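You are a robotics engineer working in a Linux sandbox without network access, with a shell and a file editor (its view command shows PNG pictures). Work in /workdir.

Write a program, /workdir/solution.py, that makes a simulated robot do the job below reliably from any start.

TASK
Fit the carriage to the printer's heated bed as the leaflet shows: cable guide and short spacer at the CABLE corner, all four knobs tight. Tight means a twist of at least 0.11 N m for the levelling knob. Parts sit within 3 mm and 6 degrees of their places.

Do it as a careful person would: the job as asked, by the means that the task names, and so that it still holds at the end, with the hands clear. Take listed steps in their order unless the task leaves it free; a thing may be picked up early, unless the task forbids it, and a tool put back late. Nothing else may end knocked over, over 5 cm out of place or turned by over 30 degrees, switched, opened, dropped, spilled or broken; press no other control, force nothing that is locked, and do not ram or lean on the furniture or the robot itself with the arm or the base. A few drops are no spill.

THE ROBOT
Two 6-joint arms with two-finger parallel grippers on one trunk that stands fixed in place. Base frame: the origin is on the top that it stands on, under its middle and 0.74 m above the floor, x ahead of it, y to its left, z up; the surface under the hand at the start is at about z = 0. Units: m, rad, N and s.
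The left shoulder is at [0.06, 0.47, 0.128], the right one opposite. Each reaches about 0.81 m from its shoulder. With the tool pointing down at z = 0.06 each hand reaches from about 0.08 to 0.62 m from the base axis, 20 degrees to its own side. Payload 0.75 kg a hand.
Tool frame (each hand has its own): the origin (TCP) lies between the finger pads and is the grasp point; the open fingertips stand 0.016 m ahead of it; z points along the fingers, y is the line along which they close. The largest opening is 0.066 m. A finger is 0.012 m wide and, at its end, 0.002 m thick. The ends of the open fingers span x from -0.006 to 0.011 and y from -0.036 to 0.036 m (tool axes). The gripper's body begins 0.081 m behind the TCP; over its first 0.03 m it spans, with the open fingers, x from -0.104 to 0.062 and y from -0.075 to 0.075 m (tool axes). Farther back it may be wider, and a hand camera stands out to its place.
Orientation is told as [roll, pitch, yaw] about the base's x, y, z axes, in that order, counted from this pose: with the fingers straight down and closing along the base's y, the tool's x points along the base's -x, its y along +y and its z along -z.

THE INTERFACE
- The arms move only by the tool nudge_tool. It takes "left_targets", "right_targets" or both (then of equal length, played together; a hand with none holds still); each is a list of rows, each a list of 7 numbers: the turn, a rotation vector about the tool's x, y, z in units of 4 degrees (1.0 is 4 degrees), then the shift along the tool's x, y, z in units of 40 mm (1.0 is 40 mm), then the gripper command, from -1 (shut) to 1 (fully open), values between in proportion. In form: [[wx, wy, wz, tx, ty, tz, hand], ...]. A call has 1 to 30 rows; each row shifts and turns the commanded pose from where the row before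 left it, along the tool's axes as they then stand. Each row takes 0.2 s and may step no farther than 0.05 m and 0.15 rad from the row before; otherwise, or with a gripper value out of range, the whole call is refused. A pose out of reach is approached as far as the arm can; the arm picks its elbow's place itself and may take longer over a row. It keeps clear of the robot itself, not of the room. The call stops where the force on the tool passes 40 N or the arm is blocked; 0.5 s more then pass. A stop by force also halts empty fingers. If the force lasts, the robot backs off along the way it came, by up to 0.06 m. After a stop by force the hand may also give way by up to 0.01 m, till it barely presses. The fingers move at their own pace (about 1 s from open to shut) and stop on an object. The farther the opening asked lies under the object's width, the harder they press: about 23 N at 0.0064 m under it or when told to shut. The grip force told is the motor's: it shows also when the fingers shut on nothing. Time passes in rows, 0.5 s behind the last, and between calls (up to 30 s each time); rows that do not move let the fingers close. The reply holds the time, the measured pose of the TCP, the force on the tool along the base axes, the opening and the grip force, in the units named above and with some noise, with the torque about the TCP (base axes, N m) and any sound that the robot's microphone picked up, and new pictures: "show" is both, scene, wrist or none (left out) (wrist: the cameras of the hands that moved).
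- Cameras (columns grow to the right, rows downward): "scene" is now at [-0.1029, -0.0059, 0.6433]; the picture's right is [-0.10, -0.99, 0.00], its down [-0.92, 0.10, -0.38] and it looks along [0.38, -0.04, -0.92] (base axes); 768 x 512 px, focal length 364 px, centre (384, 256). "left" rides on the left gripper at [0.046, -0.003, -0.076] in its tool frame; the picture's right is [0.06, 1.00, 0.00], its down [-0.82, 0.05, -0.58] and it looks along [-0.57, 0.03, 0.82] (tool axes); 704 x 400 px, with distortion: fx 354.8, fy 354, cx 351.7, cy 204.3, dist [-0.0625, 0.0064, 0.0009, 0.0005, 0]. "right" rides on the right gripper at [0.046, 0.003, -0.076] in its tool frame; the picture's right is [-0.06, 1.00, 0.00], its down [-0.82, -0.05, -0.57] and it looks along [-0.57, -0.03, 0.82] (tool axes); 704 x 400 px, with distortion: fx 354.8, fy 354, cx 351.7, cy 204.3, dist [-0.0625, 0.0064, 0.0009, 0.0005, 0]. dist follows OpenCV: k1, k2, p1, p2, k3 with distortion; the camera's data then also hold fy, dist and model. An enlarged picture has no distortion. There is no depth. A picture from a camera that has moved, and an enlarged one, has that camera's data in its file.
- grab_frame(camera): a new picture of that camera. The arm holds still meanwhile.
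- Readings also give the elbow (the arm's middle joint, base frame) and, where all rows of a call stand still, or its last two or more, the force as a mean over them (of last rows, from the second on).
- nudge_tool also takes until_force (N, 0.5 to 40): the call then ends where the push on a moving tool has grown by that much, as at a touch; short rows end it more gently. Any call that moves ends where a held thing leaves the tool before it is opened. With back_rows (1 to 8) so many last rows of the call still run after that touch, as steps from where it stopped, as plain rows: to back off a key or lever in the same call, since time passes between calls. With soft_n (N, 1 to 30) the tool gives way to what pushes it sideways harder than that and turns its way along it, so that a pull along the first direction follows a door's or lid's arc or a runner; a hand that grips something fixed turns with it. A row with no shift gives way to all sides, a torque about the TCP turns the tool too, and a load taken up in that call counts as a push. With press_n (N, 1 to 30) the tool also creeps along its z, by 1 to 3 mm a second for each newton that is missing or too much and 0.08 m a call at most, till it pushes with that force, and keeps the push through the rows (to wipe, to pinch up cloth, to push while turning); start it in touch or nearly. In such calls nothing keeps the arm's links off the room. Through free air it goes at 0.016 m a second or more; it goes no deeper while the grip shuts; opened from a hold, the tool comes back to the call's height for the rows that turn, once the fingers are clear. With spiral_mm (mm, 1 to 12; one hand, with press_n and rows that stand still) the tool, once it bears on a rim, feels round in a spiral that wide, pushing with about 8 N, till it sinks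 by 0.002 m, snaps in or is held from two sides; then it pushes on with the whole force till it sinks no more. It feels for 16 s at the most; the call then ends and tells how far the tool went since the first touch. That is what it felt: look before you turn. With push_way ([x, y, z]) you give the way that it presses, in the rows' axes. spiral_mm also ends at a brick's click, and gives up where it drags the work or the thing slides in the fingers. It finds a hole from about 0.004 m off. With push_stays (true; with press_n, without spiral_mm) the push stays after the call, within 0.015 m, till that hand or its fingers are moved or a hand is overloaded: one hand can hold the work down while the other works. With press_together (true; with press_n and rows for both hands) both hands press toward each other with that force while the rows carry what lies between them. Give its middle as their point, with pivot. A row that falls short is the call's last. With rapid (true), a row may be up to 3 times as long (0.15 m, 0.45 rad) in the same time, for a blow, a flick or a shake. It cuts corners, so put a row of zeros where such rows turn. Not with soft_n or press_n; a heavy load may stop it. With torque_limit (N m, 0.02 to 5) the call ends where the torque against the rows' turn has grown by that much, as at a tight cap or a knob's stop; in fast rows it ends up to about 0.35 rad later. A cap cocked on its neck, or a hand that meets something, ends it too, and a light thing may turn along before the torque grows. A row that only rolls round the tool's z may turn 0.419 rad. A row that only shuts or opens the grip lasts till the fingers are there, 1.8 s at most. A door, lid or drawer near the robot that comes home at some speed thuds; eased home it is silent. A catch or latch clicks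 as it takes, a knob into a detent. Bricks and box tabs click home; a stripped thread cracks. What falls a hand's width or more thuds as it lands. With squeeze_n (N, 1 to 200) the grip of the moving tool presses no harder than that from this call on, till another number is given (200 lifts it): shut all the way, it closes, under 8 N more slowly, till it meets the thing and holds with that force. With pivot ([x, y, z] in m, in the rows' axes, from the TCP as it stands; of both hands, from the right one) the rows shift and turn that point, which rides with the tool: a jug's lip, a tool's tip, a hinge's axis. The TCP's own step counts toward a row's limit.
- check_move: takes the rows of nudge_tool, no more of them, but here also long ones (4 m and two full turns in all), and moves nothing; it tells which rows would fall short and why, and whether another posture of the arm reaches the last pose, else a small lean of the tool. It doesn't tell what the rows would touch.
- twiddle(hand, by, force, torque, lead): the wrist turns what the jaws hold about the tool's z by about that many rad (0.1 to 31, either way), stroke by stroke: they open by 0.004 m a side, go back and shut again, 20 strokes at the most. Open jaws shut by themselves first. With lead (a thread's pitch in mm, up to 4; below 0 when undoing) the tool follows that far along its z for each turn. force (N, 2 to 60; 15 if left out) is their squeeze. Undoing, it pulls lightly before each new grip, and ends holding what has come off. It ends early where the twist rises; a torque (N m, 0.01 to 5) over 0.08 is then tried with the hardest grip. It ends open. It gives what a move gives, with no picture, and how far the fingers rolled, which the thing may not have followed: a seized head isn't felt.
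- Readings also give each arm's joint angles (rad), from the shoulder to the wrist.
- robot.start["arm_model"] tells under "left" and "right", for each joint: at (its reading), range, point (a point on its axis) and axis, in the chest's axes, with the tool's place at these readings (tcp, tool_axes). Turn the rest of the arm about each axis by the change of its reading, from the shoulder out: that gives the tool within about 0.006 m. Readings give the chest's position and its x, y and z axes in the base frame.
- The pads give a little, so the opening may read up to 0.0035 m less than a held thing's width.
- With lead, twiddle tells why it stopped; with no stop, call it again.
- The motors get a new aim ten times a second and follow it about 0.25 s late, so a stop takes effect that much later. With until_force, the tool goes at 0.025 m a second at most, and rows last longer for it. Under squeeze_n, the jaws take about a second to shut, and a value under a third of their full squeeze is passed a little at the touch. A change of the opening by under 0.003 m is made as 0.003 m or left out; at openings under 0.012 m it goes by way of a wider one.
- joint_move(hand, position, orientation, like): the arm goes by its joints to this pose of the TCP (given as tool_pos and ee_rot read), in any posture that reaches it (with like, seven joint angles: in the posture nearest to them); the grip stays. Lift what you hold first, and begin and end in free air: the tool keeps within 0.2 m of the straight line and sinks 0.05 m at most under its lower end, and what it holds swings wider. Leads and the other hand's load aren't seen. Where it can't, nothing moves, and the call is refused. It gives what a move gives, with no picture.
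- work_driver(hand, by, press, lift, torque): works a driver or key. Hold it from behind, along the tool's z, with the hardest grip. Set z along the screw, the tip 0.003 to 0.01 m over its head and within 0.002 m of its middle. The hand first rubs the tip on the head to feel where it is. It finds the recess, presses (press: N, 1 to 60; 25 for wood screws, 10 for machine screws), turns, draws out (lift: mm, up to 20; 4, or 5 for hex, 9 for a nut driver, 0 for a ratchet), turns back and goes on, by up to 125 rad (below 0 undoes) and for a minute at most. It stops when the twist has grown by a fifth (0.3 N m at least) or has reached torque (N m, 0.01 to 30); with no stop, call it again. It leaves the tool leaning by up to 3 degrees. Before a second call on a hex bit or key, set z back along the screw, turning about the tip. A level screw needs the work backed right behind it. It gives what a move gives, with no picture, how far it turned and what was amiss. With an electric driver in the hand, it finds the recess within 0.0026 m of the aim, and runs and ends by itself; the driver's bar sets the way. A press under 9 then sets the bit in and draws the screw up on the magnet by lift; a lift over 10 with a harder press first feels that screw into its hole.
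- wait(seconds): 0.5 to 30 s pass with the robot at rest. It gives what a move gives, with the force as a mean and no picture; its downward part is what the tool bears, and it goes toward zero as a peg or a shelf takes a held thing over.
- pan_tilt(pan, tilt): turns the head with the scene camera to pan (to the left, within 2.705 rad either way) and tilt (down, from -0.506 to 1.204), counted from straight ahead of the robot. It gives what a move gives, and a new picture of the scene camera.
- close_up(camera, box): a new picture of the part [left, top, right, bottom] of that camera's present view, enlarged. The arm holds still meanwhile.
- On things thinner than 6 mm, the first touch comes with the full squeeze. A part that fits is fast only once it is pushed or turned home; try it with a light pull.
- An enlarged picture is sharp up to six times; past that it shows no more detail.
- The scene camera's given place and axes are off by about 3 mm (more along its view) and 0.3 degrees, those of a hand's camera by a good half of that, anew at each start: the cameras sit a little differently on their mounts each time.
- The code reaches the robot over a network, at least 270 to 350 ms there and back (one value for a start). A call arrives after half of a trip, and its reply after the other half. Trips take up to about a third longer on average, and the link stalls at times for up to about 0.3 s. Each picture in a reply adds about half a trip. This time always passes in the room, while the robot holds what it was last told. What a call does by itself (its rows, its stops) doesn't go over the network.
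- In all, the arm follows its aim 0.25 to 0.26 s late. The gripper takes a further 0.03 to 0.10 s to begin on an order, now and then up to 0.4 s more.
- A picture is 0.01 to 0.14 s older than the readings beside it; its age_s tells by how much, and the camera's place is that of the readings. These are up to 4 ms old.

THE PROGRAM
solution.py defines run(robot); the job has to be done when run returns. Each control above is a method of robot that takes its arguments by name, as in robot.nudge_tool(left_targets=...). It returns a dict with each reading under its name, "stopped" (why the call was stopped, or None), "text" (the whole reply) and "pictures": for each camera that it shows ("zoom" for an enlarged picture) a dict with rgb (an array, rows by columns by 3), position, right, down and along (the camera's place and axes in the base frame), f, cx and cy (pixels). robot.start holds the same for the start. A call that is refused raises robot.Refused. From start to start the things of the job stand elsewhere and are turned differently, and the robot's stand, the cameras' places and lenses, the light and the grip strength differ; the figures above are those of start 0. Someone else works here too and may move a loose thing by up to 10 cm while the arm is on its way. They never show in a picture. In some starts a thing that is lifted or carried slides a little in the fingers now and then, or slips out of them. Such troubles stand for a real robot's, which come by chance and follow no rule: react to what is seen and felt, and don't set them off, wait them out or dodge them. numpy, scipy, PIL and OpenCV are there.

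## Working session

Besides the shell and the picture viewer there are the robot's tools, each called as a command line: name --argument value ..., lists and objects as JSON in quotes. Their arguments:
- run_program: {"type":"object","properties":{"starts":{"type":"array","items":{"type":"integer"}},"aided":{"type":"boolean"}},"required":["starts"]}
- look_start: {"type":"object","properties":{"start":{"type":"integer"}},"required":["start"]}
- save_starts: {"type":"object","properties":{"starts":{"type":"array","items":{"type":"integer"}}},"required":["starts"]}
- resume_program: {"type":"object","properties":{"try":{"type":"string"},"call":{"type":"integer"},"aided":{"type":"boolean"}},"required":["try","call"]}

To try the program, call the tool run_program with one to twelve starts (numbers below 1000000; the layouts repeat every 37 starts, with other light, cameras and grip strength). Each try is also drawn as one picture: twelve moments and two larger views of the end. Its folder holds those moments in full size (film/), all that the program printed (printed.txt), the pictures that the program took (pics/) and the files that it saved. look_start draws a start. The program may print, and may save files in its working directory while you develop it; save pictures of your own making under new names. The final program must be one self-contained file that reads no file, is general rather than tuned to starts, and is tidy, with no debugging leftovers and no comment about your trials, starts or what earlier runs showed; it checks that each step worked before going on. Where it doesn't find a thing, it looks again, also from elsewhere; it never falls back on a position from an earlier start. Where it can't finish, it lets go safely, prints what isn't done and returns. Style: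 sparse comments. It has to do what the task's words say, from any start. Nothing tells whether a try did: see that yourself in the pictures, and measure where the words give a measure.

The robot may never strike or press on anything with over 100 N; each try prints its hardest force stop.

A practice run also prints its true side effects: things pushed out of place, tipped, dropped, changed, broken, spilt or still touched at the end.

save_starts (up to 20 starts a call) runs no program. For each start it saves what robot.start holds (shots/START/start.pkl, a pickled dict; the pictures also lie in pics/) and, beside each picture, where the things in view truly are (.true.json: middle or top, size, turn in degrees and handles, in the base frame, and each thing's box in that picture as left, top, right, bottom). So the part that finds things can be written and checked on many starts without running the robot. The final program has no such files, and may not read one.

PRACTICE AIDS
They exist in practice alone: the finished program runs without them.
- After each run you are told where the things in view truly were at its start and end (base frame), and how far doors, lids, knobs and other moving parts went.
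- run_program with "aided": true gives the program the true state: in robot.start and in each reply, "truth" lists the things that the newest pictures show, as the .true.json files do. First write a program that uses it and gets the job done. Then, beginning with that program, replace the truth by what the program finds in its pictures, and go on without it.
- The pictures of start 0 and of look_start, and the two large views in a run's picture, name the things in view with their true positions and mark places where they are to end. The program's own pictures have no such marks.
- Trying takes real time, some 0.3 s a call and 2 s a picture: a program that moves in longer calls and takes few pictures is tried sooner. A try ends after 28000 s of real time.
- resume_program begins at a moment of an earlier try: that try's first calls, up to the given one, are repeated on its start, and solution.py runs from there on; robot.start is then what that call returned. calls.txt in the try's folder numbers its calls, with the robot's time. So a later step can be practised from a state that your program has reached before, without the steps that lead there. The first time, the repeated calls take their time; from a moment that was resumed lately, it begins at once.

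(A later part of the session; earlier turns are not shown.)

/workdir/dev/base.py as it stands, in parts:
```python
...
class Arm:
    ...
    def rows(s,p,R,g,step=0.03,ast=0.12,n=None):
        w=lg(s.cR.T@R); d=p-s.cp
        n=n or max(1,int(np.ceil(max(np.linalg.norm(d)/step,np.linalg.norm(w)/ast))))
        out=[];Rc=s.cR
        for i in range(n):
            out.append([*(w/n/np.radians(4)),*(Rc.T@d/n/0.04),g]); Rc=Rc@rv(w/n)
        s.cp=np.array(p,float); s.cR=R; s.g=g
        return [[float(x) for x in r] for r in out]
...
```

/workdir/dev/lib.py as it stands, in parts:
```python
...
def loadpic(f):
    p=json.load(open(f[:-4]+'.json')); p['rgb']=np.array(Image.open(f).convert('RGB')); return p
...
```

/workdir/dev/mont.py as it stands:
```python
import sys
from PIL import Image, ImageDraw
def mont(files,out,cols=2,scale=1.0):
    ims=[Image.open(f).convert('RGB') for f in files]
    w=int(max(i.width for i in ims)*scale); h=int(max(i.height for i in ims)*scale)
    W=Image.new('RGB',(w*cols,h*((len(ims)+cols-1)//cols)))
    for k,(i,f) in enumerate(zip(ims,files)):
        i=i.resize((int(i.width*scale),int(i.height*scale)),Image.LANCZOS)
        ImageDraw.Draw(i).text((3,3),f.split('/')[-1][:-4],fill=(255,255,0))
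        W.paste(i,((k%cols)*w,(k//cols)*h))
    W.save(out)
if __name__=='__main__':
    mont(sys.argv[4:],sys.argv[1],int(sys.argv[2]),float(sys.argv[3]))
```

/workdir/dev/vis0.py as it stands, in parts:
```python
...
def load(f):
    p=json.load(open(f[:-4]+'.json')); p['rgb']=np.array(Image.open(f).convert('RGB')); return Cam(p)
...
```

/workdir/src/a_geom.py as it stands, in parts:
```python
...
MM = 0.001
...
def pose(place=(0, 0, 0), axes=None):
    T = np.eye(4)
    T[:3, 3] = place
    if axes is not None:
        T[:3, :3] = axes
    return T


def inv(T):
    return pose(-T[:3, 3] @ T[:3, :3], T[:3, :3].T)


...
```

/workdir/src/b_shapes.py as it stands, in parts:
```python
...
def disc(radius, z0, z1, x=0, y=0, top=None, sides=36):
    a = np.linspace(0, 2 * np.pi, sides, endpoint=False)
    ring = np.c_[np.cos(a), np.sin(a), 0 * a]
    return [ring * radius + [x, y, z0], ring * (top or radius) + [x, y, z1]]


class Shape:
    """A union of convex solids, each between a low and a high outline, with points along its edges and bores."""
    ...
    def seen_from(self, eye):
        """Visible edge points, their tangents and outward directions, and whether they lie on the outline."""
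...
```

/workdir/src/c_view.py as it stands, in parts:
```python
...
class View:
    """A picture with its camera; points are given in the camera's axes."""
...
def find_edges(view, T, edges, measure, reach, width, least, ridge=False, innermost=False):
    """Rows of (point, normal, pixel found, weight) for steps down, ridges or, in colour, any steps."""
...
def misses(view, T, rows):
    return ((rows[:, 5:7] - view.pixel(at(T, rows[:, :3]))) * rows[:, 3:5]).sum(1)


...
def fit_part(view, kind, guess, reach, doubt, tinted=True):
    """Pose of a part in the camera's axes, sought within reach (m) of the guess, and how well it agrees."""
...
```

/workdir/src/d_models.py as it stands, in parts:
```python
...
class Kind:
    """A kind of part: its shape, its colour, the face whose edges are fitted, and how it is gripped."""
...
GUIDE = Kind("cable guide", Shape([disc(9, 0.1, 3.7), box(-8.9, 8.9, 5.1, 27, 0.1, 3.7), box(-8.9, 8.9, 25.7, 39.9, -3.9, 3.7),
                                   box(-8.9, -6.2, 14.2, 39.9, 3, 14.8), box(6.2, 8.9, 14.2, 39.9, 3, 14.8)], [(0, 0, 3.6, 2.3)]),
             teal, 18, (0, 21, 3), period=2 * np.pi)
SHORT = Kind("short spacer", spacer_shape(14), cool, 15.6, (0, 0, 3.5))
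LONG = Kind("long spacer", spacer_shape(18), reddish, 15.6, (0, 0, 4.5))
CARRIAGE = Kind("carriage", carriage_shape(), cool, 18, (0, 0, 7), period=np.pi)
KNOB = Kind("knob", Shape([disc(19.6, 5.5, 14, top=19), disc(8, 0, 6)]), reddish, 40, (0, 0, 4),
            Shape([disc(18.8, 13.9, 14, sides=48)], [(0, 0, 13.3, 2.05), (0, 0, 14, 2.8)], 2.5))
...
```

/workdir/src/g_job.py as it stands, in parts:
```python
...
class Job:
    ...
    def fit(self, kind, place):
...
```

run_program --starts '[0]'

```text
start 0: the program ran to its end; ended at 476 s after 247 calls; force stops 0; side effects: bed knob1 is still touched; picture: runs/008_start0/film.png
truly, at the start (base frame, m): heated bed middle [0.213, 0.011, 0.019], turned -85.0 degrees; cable guide middle [0.324, 0.37, 0.015], turned 154.0 degrees; short spacer middle [0.227, 0.368, 0.015], turned 112.0 degrees; long spacer middle [0.234, 0.304, 0.017], turned -79.0 degrees; long spacer middle [0.243, 0.215, 0.017], turned -1.0 degrees; long spacer middle [0.22, 0.185, 0.017], turned -92.0 degrees; bed carriage middle [0.225, -0.272, 0.018], turned 85.0 degrees; levelling knob middle [0.161, 0.343, 0.015], turned -92.0 degrees; levelling knob middle [0.118, 0.269, 0.013], turned 28.0 degrees; levelling knob middle [0.167, 0.17, 0.015], turned 112.0 degrees; levelling knob middle [0.301, 0.21, 0.015], turned 15.0 degrees; model kit box middle [0.52, -0.43, 0.035], turned -96.0 degrees; spacer board middle [0.223, 0.266, 0.006], turned -92.0 degrees; carriage board middle [0.235, -0.231, 0.004], turned -87.0 degrees; leaflet middle [0.485, -0.055, 0.133], turned -99.0 degrees
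truly, at the end (base frame, m): heated bed middle [0.212, 0.011, 0.019], turned -85.0 degrees; cable guide middle [0.295, 0.093, 0.01], turned -85.0 degrees; short spacer middle [0.28, 0.091, 0.015], turned 161.0 degrees; long spacer middle [0.13, 0.079, 0.014], turned -76.0 degrees; long spacer middle [0.143, -0.07, 0.014], turned -90.0 degrees; long spacer middle [0.293, -0.057, 0.014], turned -51.0 degrees; bed carriage middle [0.211, 0.011, 0.033], turned 95.0 degrees; levelling knob middle [0.161, 0.343, 0.015], turned -92.0 degrees; levelling knob middle [0.278, 0.094, 0.056], turned 66.0 degrees; levelling knob middle [0.167, 0.169, 0.015], turned 112.0 degrees; levelling knob middle [0.301, 0.21, 0.015], turned 15.0 degrees; spacer board middle [0.223, 0.265, 0.006], turned -92.0 degrees; leaflet middle [0.485, -0.055, 0.133], turned -99.0 degrees; model kit box middle [0.52, -0.43, 0.035], turned -96.0 degrees; carriage board middle [0.235, -0.231, 0.004], turned -87.0 degrees
[113] placed cable guide 0.82 off [ 1.53 -0.12  0.66] [ 0.26 -0.3  -0.04] eye [ 0.   -0.02  0.15]
[156] placed short spacer 0.79 off [ 0.66 -1.03  3.48] [1.28 0.43 0.17] eye [ 0.01 -0.05  0.14]
[252] placed long spacer 0.88 off [0.34 0.57 2.41] [-1.15  0.89 -0.4 ] eye [0.03 0.04 0.15]
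[309] placed long spacer 0.83 off [-1.13  0.34  3.1 ] [-0.61 -1.06 -0.26] eye [-0.04  0.03  0.14]
[358] placed long spacer 0.83 off [-0.96 -1.16  3.43] [ 0.96 -0.83  0.17] eye [-0.03 -0.04  0.15]
[432] placed carriage 0.70 off [ 0.05  0.21 -0.78] [ 0.02  0.09 -0.02] eye [-0.   -0.05  0.12]
[476]     ~~~~~~~~~~~~~~^^^^^^^^^^^^^^^^^ |   File "solution.py", line 973, in sight_bed |     raise Trouble("the bed is not where it was") | <run_path>.Trouble: the bed is not where it was
[476] real 686
```

```bash
cd /workdir/runs/008_start0; grep -v "settle\| at \[0" log.txt | cut -c1-150 | sed -n 4,125p
```

```text
[9 7]    detour 0.019 -> 0.039
[11 16] cal right [0.92 0.99 0.68] bias [ 1.53  0.91 -0.27 -7.78  1.92 -3.14] bed [ 4.38 -0.57 -0.29] res [ 0.27 -0.04  0.07 -0.13 -0.29  0.05]
[13 20] cal right [0.93 0.94 0.75] bias [ 1.45  0.78 -0.12 -7.72  1.64 -3.29] bed [ 5.01 -0.65  0.46] res [-0.53 -0.37 -0.13 -0.38 -1.36  0.   -0.06  
[16 29] cal right [0.94 0.99 0.64] bias [ 1.61  0.96 -0.4  -7.59  1.83 -2.93] bed [ 3.62 -1.46 -4.  ] res [-0.26 -0.16 -0.1  -0.84 -1.25 -0.1  -0.52  
[16 29]    detour 0.006 -> 0.039
[20 44] cal left [0.94 0.99 0.73] bias [-0.96 -0.4   0.04  4.22 -0.72  1.97] bed [ 1.59 -0.24 -0.58] res [-0.09 -0.05 -0.   -0.09  0.1   0.03]
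[22 48] cal left [0.89 0.99 0.78] bias [-0.88 -0.32 -0.07  4.16 -0.67  2.14] bed [ 1.53 -0.21 -0.5 ] res [-0.41 -0.51  0.09 -0.34  0.22 -0.25 -0.38  0
[25 58] cal left [0.94 0.93 0.56] bias [-1.1  -0.08 -0.44  4.25 -0.49  1.74] bed [ 2.51  0.6  -2.7 ] res [-0.48  0.14 -0.09  0.02  0.34 -0.04 -1.19  0
[26 60] ckpt prepared call 26
[26 60]  cable guide by left cost 2.80 direct True
[28 64]    spot cable guide 1.03 [334.05 377.14   7.05] tilt 15.9 moved [1.73 1.66 2.53]
[34 76]    spot cable guide 0.87 [333.89 377.11   6.67] tilt 15.8 moved [-0.19 -0.04 -0.41]
[34 76]    pick miss [ 0.47  0.1  18.34]
[35 79]    slide [ -2.25  -4.49 -17.64] extra 0.0 went [ -2.22  -4.55 -17.3 ] F [1.8 0.9 5.9]
[36 80]    gripped 0.0175 short 0.3 held [ 4.1   0.   15.12] tilt 0.3
[38 82]    sight held 0.83 moved [-0.07  0.17  0.06] [-1.07 -0.1   0.08] width 0.0175
[41 91]    sight bed [0.92 0.91 0.5 ] moved [-0.35  0.53  0.7 ] [ 0.   -0.04 -0.1 ]
[42 91]    sight held 0.85 moved [ 0.13 -0.01 -0.1 ] [ 0.08  0.2  -0.26] width 0.0175
[42 91]    line up 0 miss [-1.68 -1.12  7.17] [-0.4   0.63  0.51]
[46 101]    sight bed [0.92 0.9  0.44] moved [-0.01 -0.2  -0.21] [ 0.01 -0.09  0.08]
[47 101]    sight held 0.81 moved [-0.02  0.01  0.02] [0.1  0.04 0.04] width 0.0175
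[47 101]    line up 1 miss [-0.19  0.77 -0.83] [-0.33  0.14 -0.22]
[48 104]    slide [  0.    -0.03 -12.17] extra 0.0 went [ -0.92  -0.15 -11.63] F [ 0.6 -1.2  4.8]
[48 104]   entry short 0.5 at [-0.09 -0.15 26.51 -5.15  3.04 -1.61]
[49 107]    slide [  0.01  -0.06 -26.51] extra 0.0 went [ -0.19  -0.59 -25.92] F [ 1.9 -2.5 10.8]
[49 107]   seated short 0.6 at [ 0.57 -0.41  0.62 -6.32  1.44  2.85]
[53 113]    sight bed [0.93 0.92 0.5 ] moved [-0.16 -0.13 -0.62] [ 0.01  0.02 -0.  ]
[54 113] placed cable guide 0.82 off [ 1.53 -0.12  0.66] [ 0.26 -0.3  -0.04] eye [ 0.   -0.02  0.15]
[55 116] ckpt cable guide call 55
[55 116]  short spacer by left cost 0.00 direct True
[57 120]    spot short spacer 0.97 [229.71 364.65  12.25] tilt 2.4 moved [-2.05 -3.52  3.24]
[57 120]         level [229.24 364.89  12.17]
[61 126]    spot short spacer 0.82 [229.64 364.18  11.68] tilt 1.9 moved [ 0.18 -0.64 -0.49]
[61 126]         level [229.53 364.17  10.96]
[61 126]    pick miss [-0.22  0.54 17.88]
[62 129]    slide [  0.03  -0.05 -17.88] extra 0.0 went [ -0.47   0.25 -17.19] F [0.6 1.1 6.4]
[63 130]    gripped 0.0133 short 0.7 held [ 2.2   0.   16.34] tilt 0.2
[65 132]    sight held 0.79 moved [-0.98  0.15  2.81] [-0.4  0.8  0. ] width 0.0133
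[67 137]    sight bed [0.9  0.94 0.35] moved [0.9  0.25 1.35] [ 0.25 -0.06  0.  ]
[68 137]    sight held 0.75 moved [-0.22  0.03  0.47] [ 0.03  0.55 -0.  ] width 0.0133
[68 137]    line up 0 miss [0.54 3.43 5.2 ] [0.78 0.59 0.17]
[71 144]    sight bed [0.92 0.94 0.48] moved [-0.72 -0.07 -0.81] [-0.09  0.11 -0.  ]
[72 144]    sight held 0.79 moved [-0.2   0.08  0.39] [-0.28  0.13  0.01] width 0.0133
[72 144]    line up 1 miss [-0.23 -0.11 -1.22] [ 0.31 -0.04  0.08]
[73 147]    slide [  0.04  -0.01 -11.78] extra 0.0 went [-0.14 -0.26 -7.19] F [ 2.4 -2.7 13.3]
[74 148]    slide [  0.04  -0.01 -11.78] extra 4.0 went [  0.09   0.25 -14.8 ] F [ 1.1 -0.1  4.5]
[74 148]   entry short -3.0 at [-0.08  0.04 18.99  3.97  0.51  0.15]
[75 150]    slide [  0.06  -0.01 -18.99] extra 0.0 went [  0.54  -0.89 -18.44] F [1.1 0.4 5.3]
[75 150]   seated short 0.5 at [-0.14 -0.95  0.54  4.04 -1.11  3.36]
[79 156]    sight bed [0.92 0.94 0.52] moved [ 0.1  -0.29 -0.52] [ 0.15  0.02 -0.1 ]
[80 156] placed short spacer 0.79 off [ 0.66 -1.03  3.48] [1.28 0.43 0.17] eye [ 0.01 -0.05  0.14]
[81 159] ckpt short spacer call 81
[81 159]  long spacer by left cost 0.02 direct False
[83 164]    spot long spacer 1.02 [223.45 181.15  12.68] tilt 2.2 moved [-3.28 -4.26  5.68]
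[83 164]         level [223.43 181.05  11.44]
[87 171]    spot long spacer 0.93 [223.74 181.42  10.91] tilt 1.4 moved [ 0.16  0.55 -0.53]
[87 171]         level [223.67 181.47  10.31]
[87 171]    pick miss [ 0.19  0.45 21.75]
[88 174]    slide [  0.06  -0.1  -21.75] extra 0.0 went [ -0.39  -1.44 -21.75] F [ 1.6 -0.4  6. ]
[89 175]    gripped 0.0135 short -0.0 held [ 3.38  0.   14.89] tilt 0.0
[91 178]    sight held 0.65 moved [-1.21  0.13  2.92] [-0.45  0.45  0.  ] width 0.0133
[91 178]   relay 0.43 [0.04 0.   0.  ]
[93 182]    sight held 0.76 moved [-0.05  0.09  0.33] [-0.32  0.39 -0.  ] width 0.0133
[95 187]    slide [-0.   -0.   -7.65] extra 0.0 went [-0.73 -0.21 -6.31] F [ 0.7 -0.8  9.2]
[96 188]    slide [-0.   -0.   -7.65] extra 1.3 went [-0.71 -0.41 -6.4 ] F [ 0.7 -1.4 11.6]
[97 190]    slide [-0.   -0.   -7.65] extra 2.0 went [-0.61 -0.51 -6.4 ] F [ 0.6 -0.6 11.3]
[100 196]  long spacer by right cost 0.29 direct True
[101 203]    detour 0.013 -> 0.040
[103 208]    spot long spacer 1.05 [214.85 -31.31   7.79] tilt 2.3 moved [-1.32  1.02  4.18]
[103 208]         level [214.81 -31.62   7.12]
[109 220]    spot long spacer 0.88 [214.86 -31.08   6.91] tilt 2.0 moved [-0.02  0.24 -0.22]
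[109 220]         level [214.86 -31.23   5.98]
[109 220]    pick miss [-0.97 -0.6  18.99]
[110 223]    slide [ -0.06  -0.03 -18.99] extra 0.0 went [ -0.89   0.64 -18.78] F [1.4 3.1 5. ]
[111 225]    gripped 0.0137 short 0.2 held [ 2.18  0.   15.47] tilt 0.3
[113 227]    sight held 0.78 moved [-1.37 -0.2   3.26] [ 0.09 -0.31  0.  ] width 0.0137
[115 232]    sight bed [0.94 0.95 0.  ] moved [ 0.87 -1.09  0.75] [-0.04  0.07 -0.07]
[116 232]    sight held 0.77 moved [-0.17 -0.03  0.32] [-0.01  0.09  0.  ] width 0.0137
[116 232]    line up 0 miss [-0.31 -0.47  7.01] [-0.53  0.64 -0.22]
[119 239]    sight bed [0.89 0.95 0.  ] moved [ 0.01 -0.27 -0.85] [-0.03  0.05  0.05]
[120 239]    sight held 0.79 moved [-0.01  0.01  0.02] [-0.02  0.    0.  ] width 0.0137
[120 239]    line up 1 miss [-0.3  -0.07  0.21] [ 0.19  0.18 -0.2 ]
[121 242]    slide [ -0.02   0.03 -13.21] extra 0.0 went [ -1.04   0.35 -11.58] F [2.1 2.4 4.6]
[122 243]    slide [ -0.02   0.03 -13.21] extra 1.6 went [ -0.97   0.78 -13.34] F [1.4 2.7 4.2]
[122 243]   entry short -0.1 at [-0.31  1.09 25.87  1.12  1.65  0.12]
[123 246]    slide [ -0.04   0.05 -25.87] extra 0.0 went [  0.38   0.8  -26.31] F [1.4 1.7 5.3]
[123 246]   seated short -0.4 at [ 0.56  1.28 -0.44  1.93  0.39 -1.55]
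[127 252]    sight bed [0.94 0.96 0.  ] moved [ 0.06 -0.02  0.15] [-0.06 -0.07 -0.1 ]
[128 252] placed long spacer 0.88 off [0.34 0.57 2.41] [-1.15  0.89 -0.4 ] eye [0.03 0.04 0.15]
[129 255] ckpt long spacer call 129
[129 255]  long spacer by left cost 0.01 direct True
[129 255]    detour 0.006 -> 0.039
[133 268]    spot long spacer 1.03 [246.46 211.79  12.14] tilt 2.1 moved [-3.27 -4.09  5.14]
[133 268]         level [246.47 211.69  10.94]
[137 274]    spot long spacer 0.93 [246.58 211.59  11.11] tilt 1.4 moved [-0.07  0.04  0.16]
[137 274]         level [246.54 211.61  10.41]
[137 274]    pick miss [ 0.62  0.34 21.53]
[138 277]    slide [  0.01  -0.05 -21.53] extra 0.0 went [ -0.9   -0.23 -21.88] F [ 1.2 -1.2  5.3]
[139 279]    gripped 0.0135 short -0.4 held [ 2.85  0.   15.37] tilt 0.1
[141 281]    sight held 0.71 moved [-1.21  0.13  2.27] [ 0.27  0.51 -0.  ] width 0.0133
[143 286]    sight bed [0.89 0.91 0.  ] moved [ 1.78 -0.08  1.41] [-0.42  0.01  0.02]
[144 286]    sight held 0.79 moved [-0.45 -0.09  1.03] [ 0.47  0.55 -0.  ] width 0.0133
[144 286]    line up 0 miss [-3.75 -0.88  3.02] [0.31 1.29 0.28]
[148 296]    sight bed [0.9 0.9 0. ] moved [-0.1  -0.07 -0.27] [-0.06 -0.15 -0.06]
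[149 296]    sight held 0.80 moved [-0.03 -0.03  0.21] [0.11 0.35 0.  ] width 0.0133
[149 296]    line up 1 miss [ 0.22  0.22 -1.28] [0.26 0.6  0.22]
[150 299]    slide [ -0.02  -0.04 -11.72] extra 0.0 went [-0.62  0.24 -9.98] F [ 0.7 -3.   5.7]
[151 300]    slide [ -0.02  -0.04 -11.72] extra 1.7 went [ -0.9   -0.27 -12.69] F [-0.1  4.3  4. ]
[151 300]   entry short -1.0 at [ 0.41 -0.69 25.03  3.63  9.09  3.59]
[152 303]    slide [ -0.05  -0.08 -25.03] extra 0.0 went [  0.22  -0.22 -24.82] F [-0.6  1.7  3. ]
[152 303]   seated short 0.2 at [ 0.54 -0.45  0.21  3.11 10.44  5.12]
[156 309]    sight bed [0.92 0.91 0.  ] moved [ 0.2   0.28 -0.28] [0.09 0.17 0.01]
[157 309] placed long spacer 0.83 off [-1.13  0.34  3.1 ] [-0.61 -1.06 -0.26] eye [-0.04  0.03  0.14]
[158 312] ckpt long spacer call 158
[158 312]  long spacer by left cost 0.01 direct True
[160 317]    spot long spacer 1.02 [237.46 301.07  12.33] tilt 2.1 moved [-4.75 -6.    5.32]
[160 317]         level [237.55 300.95  11.01]
[165 327]    spot long spacer 0.93 [237.87 300.88  11.16] tilt 1.5 moved [0.15 0.1  0.15]
[165 327]         level [237.81 300.92  10.43]
[165 327]    pick miss [ 0.73 -0.43 20.76]
[166 330]    slide [  0.14  -0.13 -20.76] extra 0.0 went [ -0.37  -1.4  -20.79] F [ 1.4 -0.8  6.2]
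[167 331]    gripped 0.0133 short -0.0 held [ 3.66  0.   15.39] tilt 0.1
```

```bash
cd /workdir/runs/008_start0; grep -v "settle\| at \[0" log.txt | cut -c1-140 | awk '/ckpt long spacer/{n++} n>=3' | head -50; grep settle log.txt | cut -c1-150 | sed -n 1,22p; cd ov; python3 ../../../dev/mont.py /tmp/m1.png 3 0.8 0047_held.jpg 0046_bed.jpg 0072_held.jpg 0087_spot.jpg 0128_placed.jpg $(ls *_held.jpg | tail -4 | head -1) $(ls *_placed.jpg | tail -1) $(ls *_held.jpg | tail -1) $(ls *_bed.jpg | tail -2| head -1)
```

```text
[186 360] ckpt long spacer call 186
[189 367] carriage [ 0.23 -0.27  0.01 -0.    0.    1.47] 0.96
[189 367]  carriage by right cost 1.11 direct True
[191 371]    spot carriage 0.97 [ 225.13 -277.96    7.86] tilt 0.4 moved [-2.52 -3.61  0.84]
[191 371]         level [ 225.06 -277.96    7.8 ]
[196 380]    spot carriage 0.65 [ 224.88 -277.87    6.83] tilt 1.0 moved [-0.02  0.08 -0.97]
[196 380]         level [ 225.04 -277.88    6.77]
[196 380]    pick miss [-0.08 -0.45 21.16]
[197 383]    slide [ -0.02   0.06 -21.16] extra 0.0 went [ -0.96   1.33 -20.62] F [2.2 0.7 6.3]
[198 385]    gripped 0.0177 short 0.5 held [ 1.54  0.   16.14] tilt 0.1
[200 387]    sight held 0.60 moved [ 0.61 -0.19  0.65] [-0.1   0.61 -0.04] width 0.0177
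[202 391]    sight bed [0.93 0.95 0.  ] moved [-0.22  0.   -0.39] [ 0.32 -0.34  0.35]
[203 391]    sight held 0.63 moved [ 0.09 -0.01 -0.1 ] [-0.04  0.09 -0.  ] width 0.0177
[203 391]    line up 0 miss [-2.81  1.08  6.47] [ 0.85  0.49 -0.38]
[209 406]    sight bed [0.92 0.96 0.  ] moved [-0.43  0.   -0.14] [0.05 0.17 0.02]
[210 406]    sight held 0.70 moved [ 0.01  0.04 -0.07] [-0.14  0.18  0.09] width 0.0175
[210 406]    line up 1 miss [ 0.21 -0.22  1.38] [ 0.21 -0.11 -0.04]
[211 410]    slide [  0.06  -0.03 -14.38] extra 0.0 went [-0.49  0.71 -8.13] F [ 3.2  8.8 16.7]
[212 411]    slide [  0.06  -0.03 -14.38] extra 4.0 went [-0.49  1.44 -8.68] F [ 2.4  5.1 19.2]
[213 412]    slide [  0.06  -0.03 -14.38] extra 6.0 went [-0.33  2.36 -8.61] F [ 1.2  3.8 20.4]
[213 412]   entry short 5.8 at [  2.94  -0.06  13.78   3.09 -16.15   2.83]
[215 414]    sight bed [0.87 0.96 0.  ] moved [ 0.26  0.01 -0.21] [ 0.06 -0.03 -0.03]
[216 414]    sight held 0.69 moved [ 0.14 -0.13 -0.41] [0.59 0.36 0.18] width 0.0175
[216 414]    line up 0 miss [0.46 0.92 0.25] [ 0.94  0.6  -0.18]
[219 421]    sight bed [0.93 0.96 0.  ] moved [-0.35  0.01 -0.2 ] [-0.11  0.07 -0.04]
[220 421]    sight held 0.69 moved [-0.01  0.   -0.  ] [0.01 0.03 0.01] width 0.0175
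[220 421]    line up 1 miss [0.26 0.02 0.76] [ 0.25 -0.11 -0.17]
[221 424]    slide [  0.05  -0.02 -13.76] extra 0.0 went [  1.03  -1.   -12.71] F [1.3 2.2 2.8]
[222 425]    slide [  0.05  -0.02 -13.76] extra 1.1 went [  1.19  -0.91 -13.92] F [2.4 3.  5.4]
[222 425]   entry short -0.2 at [-0.81 -1.18  7.83 -1.23  1.8  -1.85]
[223 427]    slide [ 0.03 -0.01 -7.83] extra 0.0 went [-0.29  0.46 -7.7 ] F [1.5 1.8 4.3]
[223 427]   seated short 0.1 at [-0.36 -0.88  0.14 -0.44  3.44 -0.6 ]
[227 432]    sight bed [0.91 0.96 0.  ] moved [0.58 1.19 0.31] [-0.02  0.07 -0.04]
[228 432] placed carriage 0.70 off [ 0.05  0.21 -0.78] [ 0.02  0.09 -0.02] eye [-0.   -0.05  0.12]
[229 435] ckpt carriage call 229
[229 435]    detour -0.005 -> 0.039
[233 446] cable guide at [ 0.23 -0.03  0.01] 0.46
[233 446]  knob by left cost 0.13 direct True
[236 455]    spot knob 1.03 [124.16 265.53   7.75] tilt 30.8 moved [ 1.56 -2.01 -2.24]
[241 464]    spot knob 0.81 [124.59 265.01   7.44] tilt 30.6 moved [ 0.46 -0.45 -0.3 ]
[241 464]    pick miss [-0.93  0.17 17.15]
[242 467]    slide [  8.83  -0.17 -14.7 ] extra 0.0 went [  7.28   0.15 -15.27] F [-1.8 -0.5  6.1]
[243 469]    gripped 0.0378 short 0.3 held [ 0.68  0.   15.97] tilt 0.2
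[245 471]    sight held 0.80 moved [-0.25  0.01 -0.11] [ 0.56 -0.05  0.  ] width 0.0378
[247 476]    sight bed [0.88 0.17 0.  ] moved [-0.42 -1.07  0.44] [ 0.14 -0.22  0.06]
[247 476]    sight bed [0.87 0.17 0.  ] moved [-0.44 -1.06  0.54] [ 0.14 -0.19  0.07]
[247 476] Traceback (most recent call last):
  File "solution.py", line 1289, in run
    job.fit(kind, place)
    ~~~~~~~^^^^^^^^^^^^^
[31 70]    settle 0 miss [-2.2  -0.95 -1.73] spin [0.1  0.16 0.46] dq [ -4.94   1.27  -8.9   -1.4    7.75 -10.62] trim [0. 0. 0. 0. 0. 0.] sg [ 1.  1.
[32 73]    settle 1 miss [-1.43 -0.7  -1.69] spin [-0.07  0.41  0.23] dq [-1.19 -4.21 -2.97 -3.84  1.09 -2.66] trim [-2.22  0.57 -4.   -0.63  3.49 -4.
[33 76]    settle 2 miss [-0.42 -0.26  0.23] spin [-0.07 -0.17  0.19] dq [-0.49  3.95 -4.   -1.91  3.76 -1.71] trim [-2.76 -1.33 -5.34 -2.36  3.98 -5.
[43 95]    settle 0 miss [-1.15  0.61 -2.05] spin [0.1  0.25 0.22] dq [ 0.02 -1.61 -5.16 -2.95  2.95 -2.63] trim [-2.98  0.45 -7.14 -3.22  5.67 -6.75]
[44 98]    settle 1 miss [-0.64  1.39 -1.03] spin [ 0.08  0.12 -0.18] dq [ 0.92  1.5  -6.32 -1.11  2.53  4.57] trim [-2.97 -0.27 -9.46 -4.55  7.   -7.
[45 101]    settle 2 miss [ 0.52  0.25 -1.02] spin [ 0.13  0.3  -0.09] dq [ 2.73 -4.99  4.03 -3.44 -3.75  5.65] trim [ -2.56   0.4  -12.3   -5.05   8.
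[60 126]    settle 0 miss [-0.19 -1.03  0.38] spin [-0.17 -0.11  0.06] dq [-3.16  2.14 -0.23 -1.95  1.25 -2.97] trim [ -1.33  -1.84 -10.49  -6.6    6.
[69 141]    settle 0 miss [-0.77  0.18 -1.15] spin [0.15 0.05 0.13] dq [-1.58 -1.73 -1.4   0.64  0.35 -4.14] trim [ -2.75  -0.88 -10.59  -7.47   7.01 
[70 144]    settle 1 miss [-0.35  0.28 -1.65] spin [0.14 0.04 0.08] dq [-0.68 -2.65 -1.74  0.71  1.79 -2.39] trim [ -3.47  -1.66 -11.23  -7.19   7.16 
[86 171]    settle 0 miss [-0.09  0.13  1.34] spin [-0.27 -0.15  0.08] dq [ 0.02  6.27 -3.08 -0.1   2.11 -1.37] trim [ -3.77  -2.85 -12.01  -6.87   7.
[94 186]    settle 0 miss [-0.03  1.11 -1.81] spin [ 0.01 -0.05 -0.36] dq [ 0.19  2.   -9.94  0.91  8.    6.26] trim [ -3.76  -0.03 -13.4   -6.91   8.
[106 215]    settle 0 miss [-2.42 -0.66 -5.33] spin [-0.16  0.24 -0.21] dq [ -3.    -5.54 -10.    -3.36  11.57  -5.24] trim [0. 0. 0. 0. 0. 0.] sg [ 1
[107 218]    settle 1 miss [-1.58 -0.7  -1.5 ] spin [-0.12  0.38 -0.28] dq [-0.12 -1.2  -3.43 -6.08  0.37 -2.55] trim [-2.4  -4.44 -8.   -2.69  9.25 -
[108 220]    settle 2 miss [-0.72 -0.35 -1.45] spin [-0.1   0.2  -0.05] dq [ 0.01 -2.04 -1.8  -2.89  1.09  0.33] trim [-2.45 -4.98 -9.54 -5.42  9.42 -
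[117 236]    settle 0 miss [ 0.71 -0.26  0.78] spin [-0.08  0.08 -0.12] dq [ 1.84 -0.84  4.15 -0.59 -5.16 -0.05] trim [ -2.45  -5.89 -10.35  -6.72   9
[118 239]    settle 1 miss [-0.37 -0.34 -0.62] spin [ 0.06  0.28 -0.14] dq [ 1.97 -0.29 -1.68 -5.12  0.47  1.27] trim [-1.62 -6.27 -8.49 -6.99  7.59 -
[136 274]    settle 0 miss [ 0.26 -0.71  1.7 ] spin [-0.12 -0.02  0.1 ] dq [ 0.01  2.55  3.61 -1.18 -4.24 -1.11] trim [ -3.67   0.87 -17.87  -6.5   12
[145 290]    settle 0 miss [-0.99  0.98 -2.85] spin [ 0.27 -0.04 -0.11] dq [-2.06 -1.33 -7.1   1.42  3.89 -0.4 ] trim [ -3.67   2.01 -16.25  -7.03  10
[146 293]    settle 1 miss [ 0.31  1.18 -1.95] spin [ 0.28 -0.03  0.11] dq [ 0.34 -0.88 -4.89  1.39  1.13 -1.8 ] trim [ -5.32   0.95 -21.92  -5.9   13
[147 296]    settle 2 miss [ 0.23  0.03 -1.34] spin [ 0.12 -0.05  0.16] dq [-0.07 -2.92  0.9   1.25  0.12 -3.04] trim [ -5.17   0.56 -24.12  -5.27  14
[163 324]    settle 0 miss [ 2.44 -3.2   3.58] spin [-0.55 -0.19  0.24] dq [ 1.56  2.17 12.69 -5.95 -5.87  0.98] trim [ -5.2   -0.76 -23.72  -4.71  14
[164 327]    settle 1 miss [ 0.9  -0.2   0.91] spin [-0.36 -0.38 -0.24] dq [ 1.97  6.   -2.45 -0.06  5.58  6.23] trim [ -3.95   0.98 -13.56  -9.46   9
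```

View /tmp/m1.png

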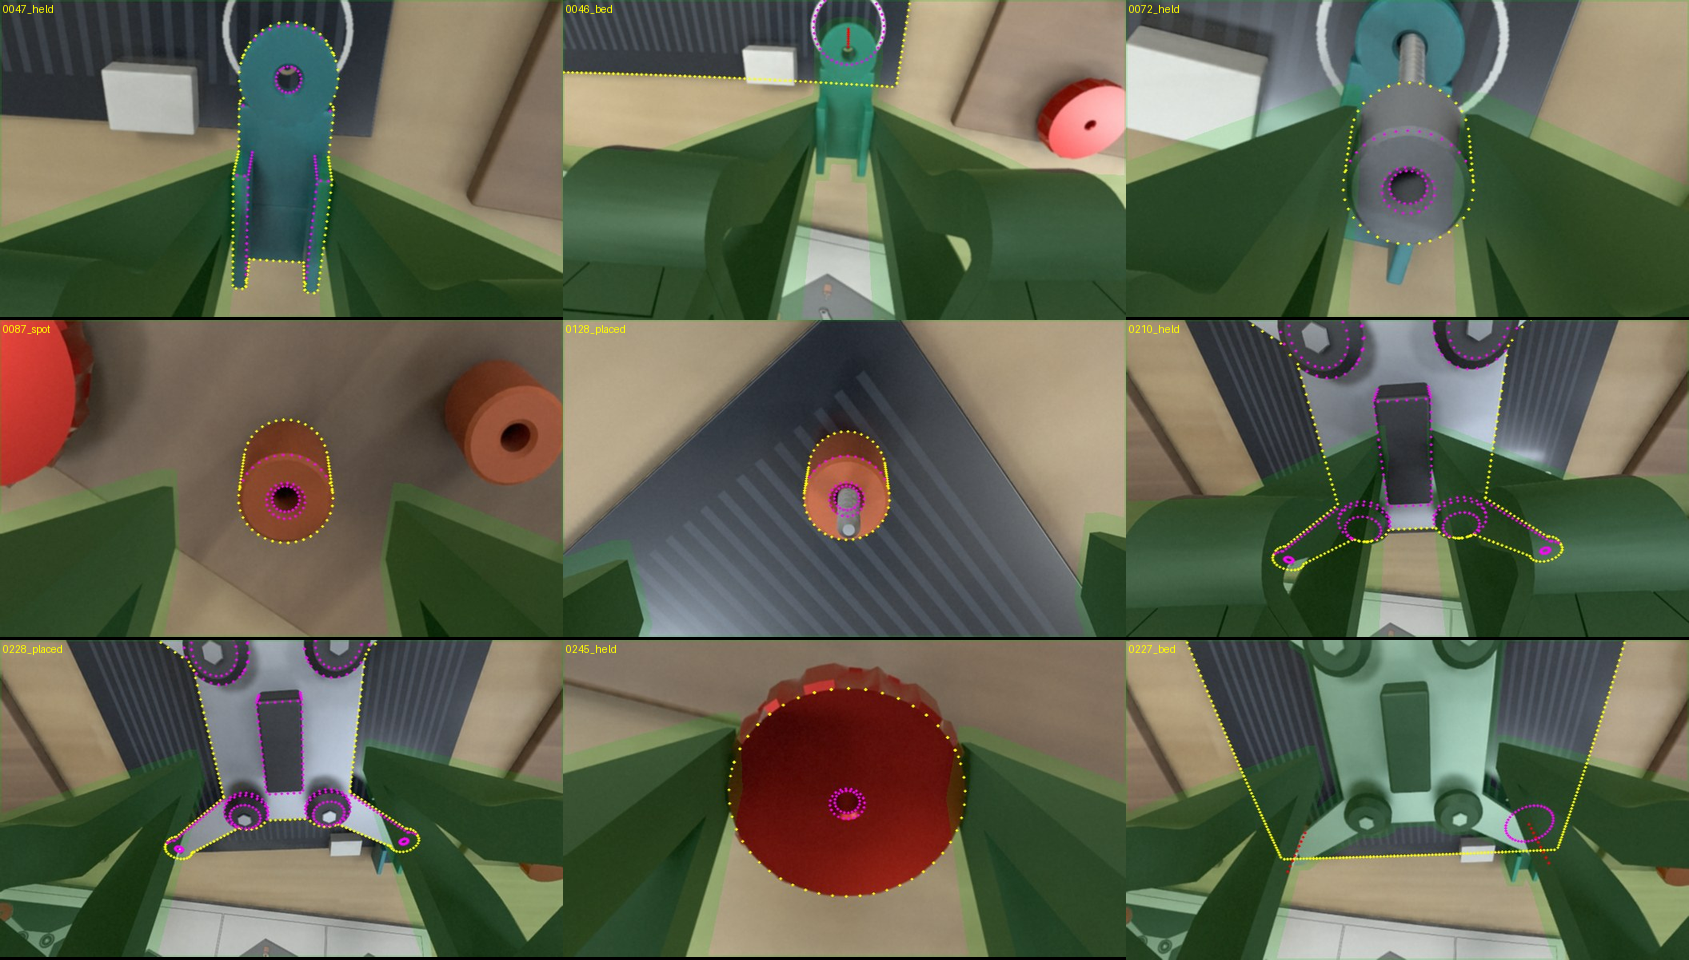

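```bash
cd /workdir; cat dev/dims.py; python3 - <<'E'
from PIL import Image
import numpy as np
P='runs/008_start0/pics/'
import os
fs=sorted(os.listdir(P)); print([f for f in fs if f.endswith('png')][:40])
def g(n,box):
    f=[f for f in fs if f.startswith('%03d_'%n) and f.endswith('png')][0]
    im=Image.open(P+f).convert('RGB').crop(box).resize((480,480),Image.BICUBIC)
    return (255*(np.array(im)/255)**.7).astype(np.uint8)
Image.fromarray(np.hstack([g(87,(262,110,452,300)),g(120,(232,70,472,310)),g(72,(232,80,472,320)),g(54,(252,90,452,290))])).save('/tmp/m1.png')
E
```

```text
from g1 import *
def refine(make,p,tint,data,free,rounds=4,step0=0.6,doubt=(0.01,0.3)):
    p=np.array(p,float); views=[View(d[0]) for d in data]; Ts=[d[1] for d in data]
    def cost(p,reach=0.0005):
        K=Kind(make(p),tint); c=0; out=[]
        for v,T in zip(views,Ts):
            T,s=fit_part(v,K,T,reach,doubt); out.append(T); sc=v.f[0]/T[2,3]*MM
            *e,ol=K.shape.seen_from(inv(T)[:3,3]); rows=find_edges(v,T,e,colour,max(4,1.0*sc),2.5,0.05)
            m=misses(v,T,rows)/sc; c+=np.where(rows[:,7]>0,np.minimum(abs(m),0.6),0.6).mean()
        return c/len(views),out
    for r in range(rounds):
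        c,Ts=cost(p,0.003); h=step0*0.6**r
        c=cost(p)[0]
        for i in free:
            for sg in(1,-1):
                moved=False
                while True:
                    q=p.copy(); q[i]+=sg*h; d=cost(q)[0]
                    if d<c: p,c,moved=q,d,True
                    else: break
                if moved: break
        print(r,round(c,4),p,flush=True)
    return p,views,cost(p,0.002)[1]
if __name__=='__main__':
    data=pickle.load(open('/tmp/guides.pkl','rb')); data=[d for i,d in enumerate(data) if i not in(8,14,15)]
    p,views,Ts=refine(guide,[9,4,8.8,6.8,15,26,40,-3.6,15.4,6.2,2.4],teal,data,[1,2,3,4,5,6,7,8,9,10],5)
    sh=guide(p); tiles=[overlay(v,T,sh,330) for v,T in zip(views,Ts)]
    for v,T in zip(views,Ts):
        W=v.pose@T; print(round(np.degrees(heading(W))),round(np.degrees(angle(W[:3,2],EZ))),end=' | ')
    Image.fromarray(np.vstack([np.hstack(tiles[i:i+5]) for i in (0,5,10)])).save('/tmp/m1.png')
['000_left.png', '000_right.png', '000_scene.png', '006_scene.png', '007_zoom.png', '008_left.png', '009_right.png', '010_zoom.png', '013_right.png', '015_right.png', '019_right.png', '025_left.png', '027_left.png', '031_left.png', '035_zoom.png', '043_zoom.png', '048_zoom.png', '052_left.png', '053_zoom.png', '059_left.png', '060_zoom.png', '068_left.png', '069_zoom.png', '073_zoom.png', '077_zoom.png', '082_zoom.png', '085_left.png', '086_zoom.png', '089_left.png', '090_zoom.png', '099_left.png', '100_zoom.png', '104_zoom.png', '108_zoom.png', '113_zoom.png', '115_zoom.png', '128_zoom.png', '135_zoom.png', '139_zoom.png', '142_right.png']Traceback (most recent call last):
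  File "<stdin>", line 10, in <module>
  File "<stdin>", line 7, in g
IndexError: list index out of range
```

View /tmp/m1.png

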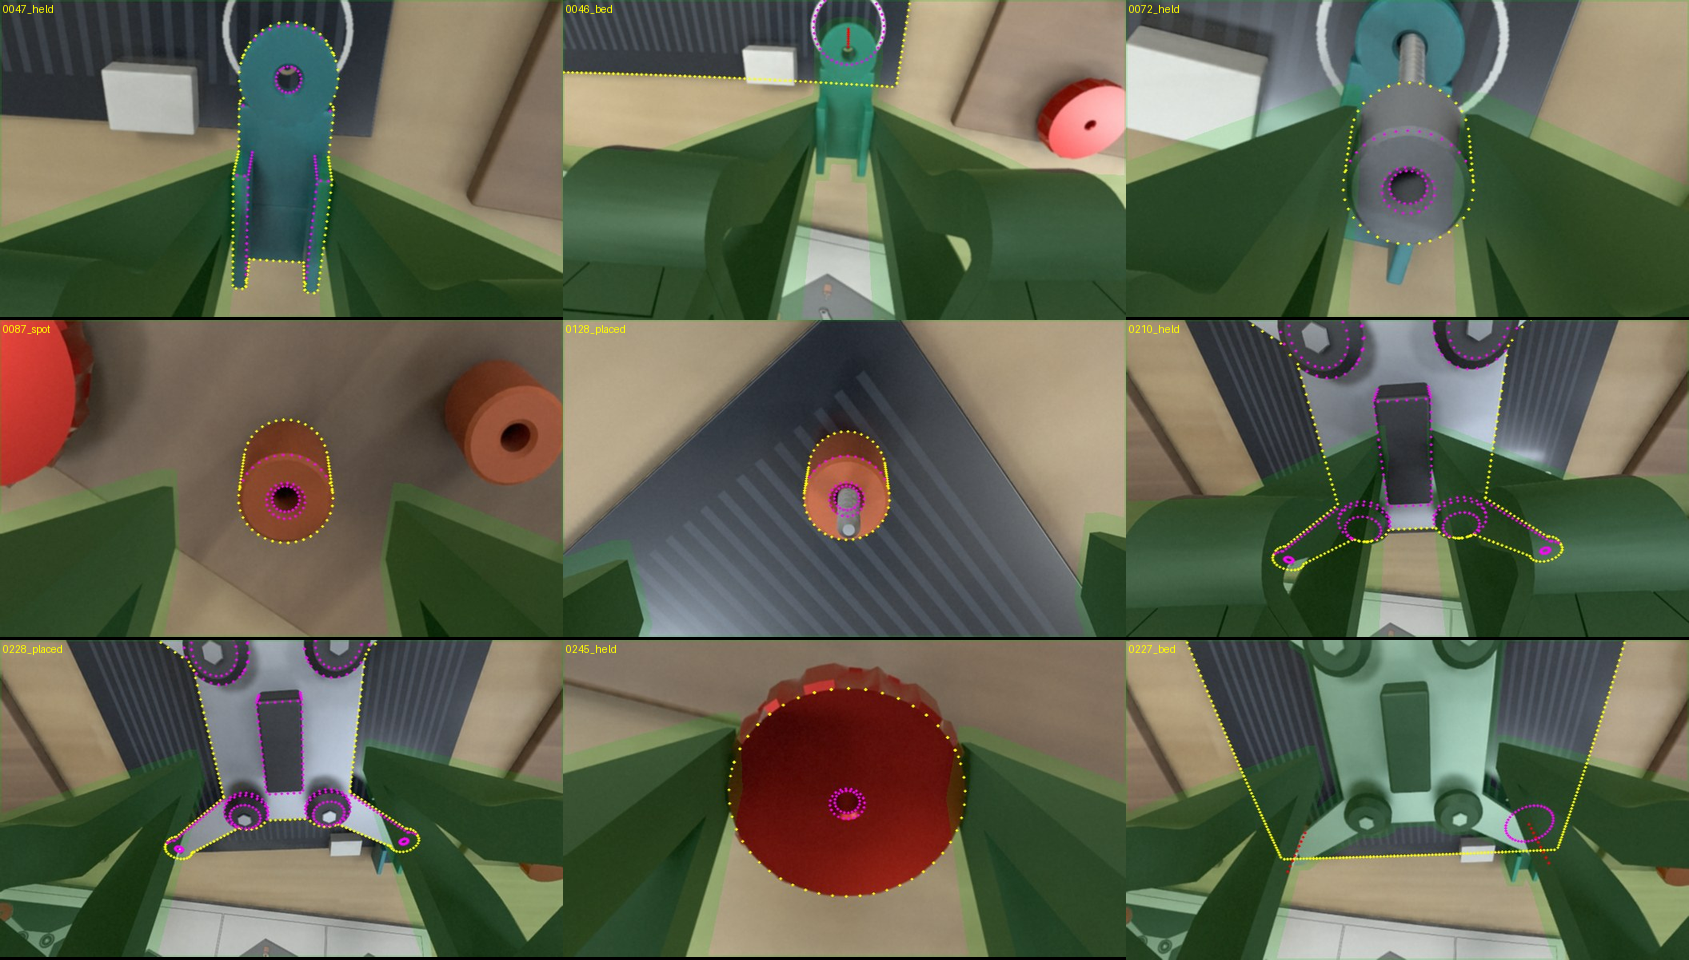

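```bash
cd /workdir; cat >> dev/lib.py <<'E'

def loadrun(d):
    """call number -> picture file; list of fits"""
    d='/workdir/runs/'+d
    calls=[l.split() for l in open(d+'/calls.txt')]
    nums=[int(c[0]) for c in calls if c[-1] in('close_up','grab_frame','pan_tilt')]
    fs=sorted((f for f in glob.glob(d+'/pics/*.png') if not os.path.basename(f).startswith('000_')),key=lambda f:int(os.path.basename(f).split('_')[0]))
    pics=dict(zip(nums[::-1],fs[::-1])); fits=[]
    with open(d+'/fits.pkl','rb') as f:
        while True:
            try: fits.append(pickle.load(f))
            except EOFError: break
    return pics,fits
def viewof(pics,fit):
    v=View(loadpic(pics[fit[0]])); v.pose=fit[2]; v.free=np.unpackbits(fit[3])[:v.free.size].reshape(v.free.shape).copy(); return v
KINDS={k.name:k for k in(GUIDE,SHORT,LONG,CARRIAGE,KNOB)}
E
cd dev; python3 - <<'E'
from lib import *
pics,fits=loadrun('008_start0')
def g(n,box):
    im=Image.open(pics[n]).convert('RGB').crop(box).resize((420,420),Image.BICUBIC)
    return (255*(np.array(im)/255)**.7).astype(np.uint8)
Image.fromarray(np.hstack([g(87,(262,110,452,300)),g(120,(232,70,472,310)),g(72,(232,80,472,320))])).save('/tmp/m2.png')
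E
```

```text
(no output)
```

View /tmp/m2.png

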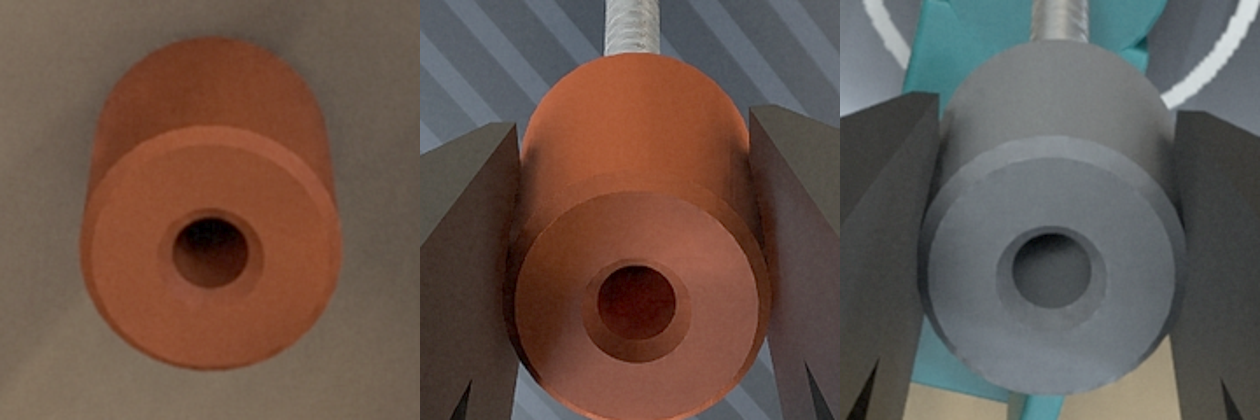

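```bash
cd /workdir/dev; cat > d2.py <<'E'
from lib import *
def refine(make,p,data,free,rounds=4,step0=0.3):
    p=np.array(p,float); Ts=[d[1] for d in data]
    def cost(p,reach=0.0005):
        c=0; out=[]; Ks={}
        for (v,_,key,doubt),T in zip(data,Ts):
            K=Ks[key]=Ks.get(key) or make(p,key)
            T,s=fit_part(v,K,T,reach,doubt,tinted=False); out.append(T); sc=v.f[0]/T[2,3]*MM
            *e,ol=K.face.seen_from(inv(T)[:3,3]); rows=find_edges(v,T,e,colour,max(4,0.6*sc),2.5,0.04)
            m=misses(v,T,rows)/sc; c+=np.where(rows[:,7]>0,np.minimum(abs(m),0.4),0.4).mean()
        return c/len(data),out
    for r in range(rounds):
        c,Ts=cost(p,0.001); h=step0*0.6**r
        c=cost(p)[0]
        for i in free:
            for sg in(1,-1):
                moved=False
                while True:
                    q=p.copy(); q[i]+=sg*h; d=cost(q)[0]
                    if d<c: p,c,moved=q,d,True
                    else: break
                if moved: break
        print(r,round(c,4),p,flush=True)
    return p,cost(p,0.001)[1]
if __name__=='__main__':
    pics,fits=loadrun('008_start0')
    def make(p,name):
        r,c,cz,b1,b2,bd,dh=p; h=(14 if 'short' in name else 18)+dh
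        return Kind(name,Shape([disc(r-c,0,cz,top=r),disc(r,cz,h-cz),disc(r,h-cz,h,top=r-c)],[(0,0,h,b1),(0,0,h-bd,b2)]),KINDS[name].tint,16,(0,0,4))
    F=[f for f in fits if f[5] and 'spacer' in f[5][0]]
    data=[]
    for f in F:
        T=f[5][1]
        if f[1]!='held': T=pose(T[:3,3]*0.022)@T
        data.append((viewof(pics,f),T,f[5][0],(0.004,0.01)))
    p,Ts=refine(make,[8,0.7,0.7,3.3,2.4,1.0,0],data,range(1,7))
    for f,d,T in zip(F,data,Ts):
        K=make(p,d[2]); T,a=fit_part(d[0],K,f[5][1],0.002,(0.004,0.01),tinted=False)
        print(f[0],f[1],d[2],round(a,2),(f[2]@T)[:3,3]*1e3,((f[2]@T)[:3,3]-(f[2]@f[5][1])[:3,3])*1e3)
E
python3 d2.py
```

```text
0 0.1208 [8.  0.7 1.  3.3 2.4 1.3 0.3]
1 0.1172 [8.   0.7  1.   3.12 2.4  1.3  0.48]
2 0.1124 [8.    0.7   1.108 3.12  2.4   1.3   0.696]
3 0.1103 [8.    0.7   1.173 3.185 2.4   1.3   0.955]
57 spot short spacer 0.82 [230.809 363.883   8.165] [ 1.572 -1.005 -4.004]
61 spot short spacer 0.85 [230.734 363.687   7.357] [ 1.202 -0.486 -3.606]
65 held short spacer 0.83 [229.659 364.385  39.297] [ 0.216 -0.095 -0.94 ]
68 held short spacer 0.86 [283.404  91.344  49.07 ] [-0.089  0.008 -0.334]
72 held short spacer 0.88 [284.728  88.573  41.992] [-0.117 -0.017 -0.193]
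80 placed short spacer 0.76 [284.454  88.164   8.97 ] [ 0.663  0.233 -2.385]
83 spot long spacer 0.87 [223.725 179.904   8.856] [ 0.292 -1.142 -2.584]
87 spot long spacer 0.86 [224.172 180.835   8.27 ] [ 0.5   -0.639 -2.042]
91 held long spacer 0.81 [220.969 180.974  37.347] [ 0.05  -0.023 -0.504]
93 held long spacer 0.86 [216.832 -28.364  26.452] [-0.023  0.048 -0.339]
103 spot long spacer 0.89 [215.215 -30.229   4.273] [ 0.402  1.39  -2.846]
109 spot long spacer 0.89 [215.166 -30.22    3.707] [ 0.304  1.006 -2.272]
113 held long spacer 0.86 [213.395 -32.395  26.208] [-0.006  0.089 -0.547]
116 held long spacer 0.77 [293.397 -64.127  50.522] [ 0.053 -0.062 -0.24 ]
120 held long spacer 0.78 [292.88  -63.92   42.911] [ 0.072 -0.062 -0.194]
128 placed long spacer 0.87 [292.839 -63.403   3.493] [-0.647  0.457 -2.957]
133 spot long spacer 0.85 [247.032 210.779   8.685] [ 0.557 -0.911 -2.257]
137 spot long spacer 0.84 [247.158 211.078   8.266] [ 0.621 -0.53  -2.149]
141 held long spacer 0.78 [245.052 210.504  37.383] [ 0.253 -0.329 -1.363]
144 held long spacer 0.84 [145.29  -70.088  46.113] [-0.053  0.062 -0.396]
149 held long spacer 0.83 [146.735 -73.668  41.836] [ 0.043  0.153 -0.108]
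157 placed long spacer 0.82 [146.523 -73.51    4.039] [-0.407 -0.724 -3.008]
160 spot long spacer 0.8 [238.499 300.325   8.378] [ 0.948 -0.622 -2.631]
165 spot long spacer 0.87 [238.424 300.26    8.149] [ 0.618 -0.662 -2.278]
169 held long spacer 0.8 [238.094 299.66   39.83 ] [ 0.053  0.047 -0.272]
172 held long spacer 0.81 [134.833  77.37   50.64 ] [-0.127  0.106  0.043]
175 held long spacer 0.85 [135.021  75.824  42.539] [-0.17   0.134  0.152]
185 placed long spacer 0.81 [133.988  75.873   4.221] [ 0.645 -0.507 -3.173]
```

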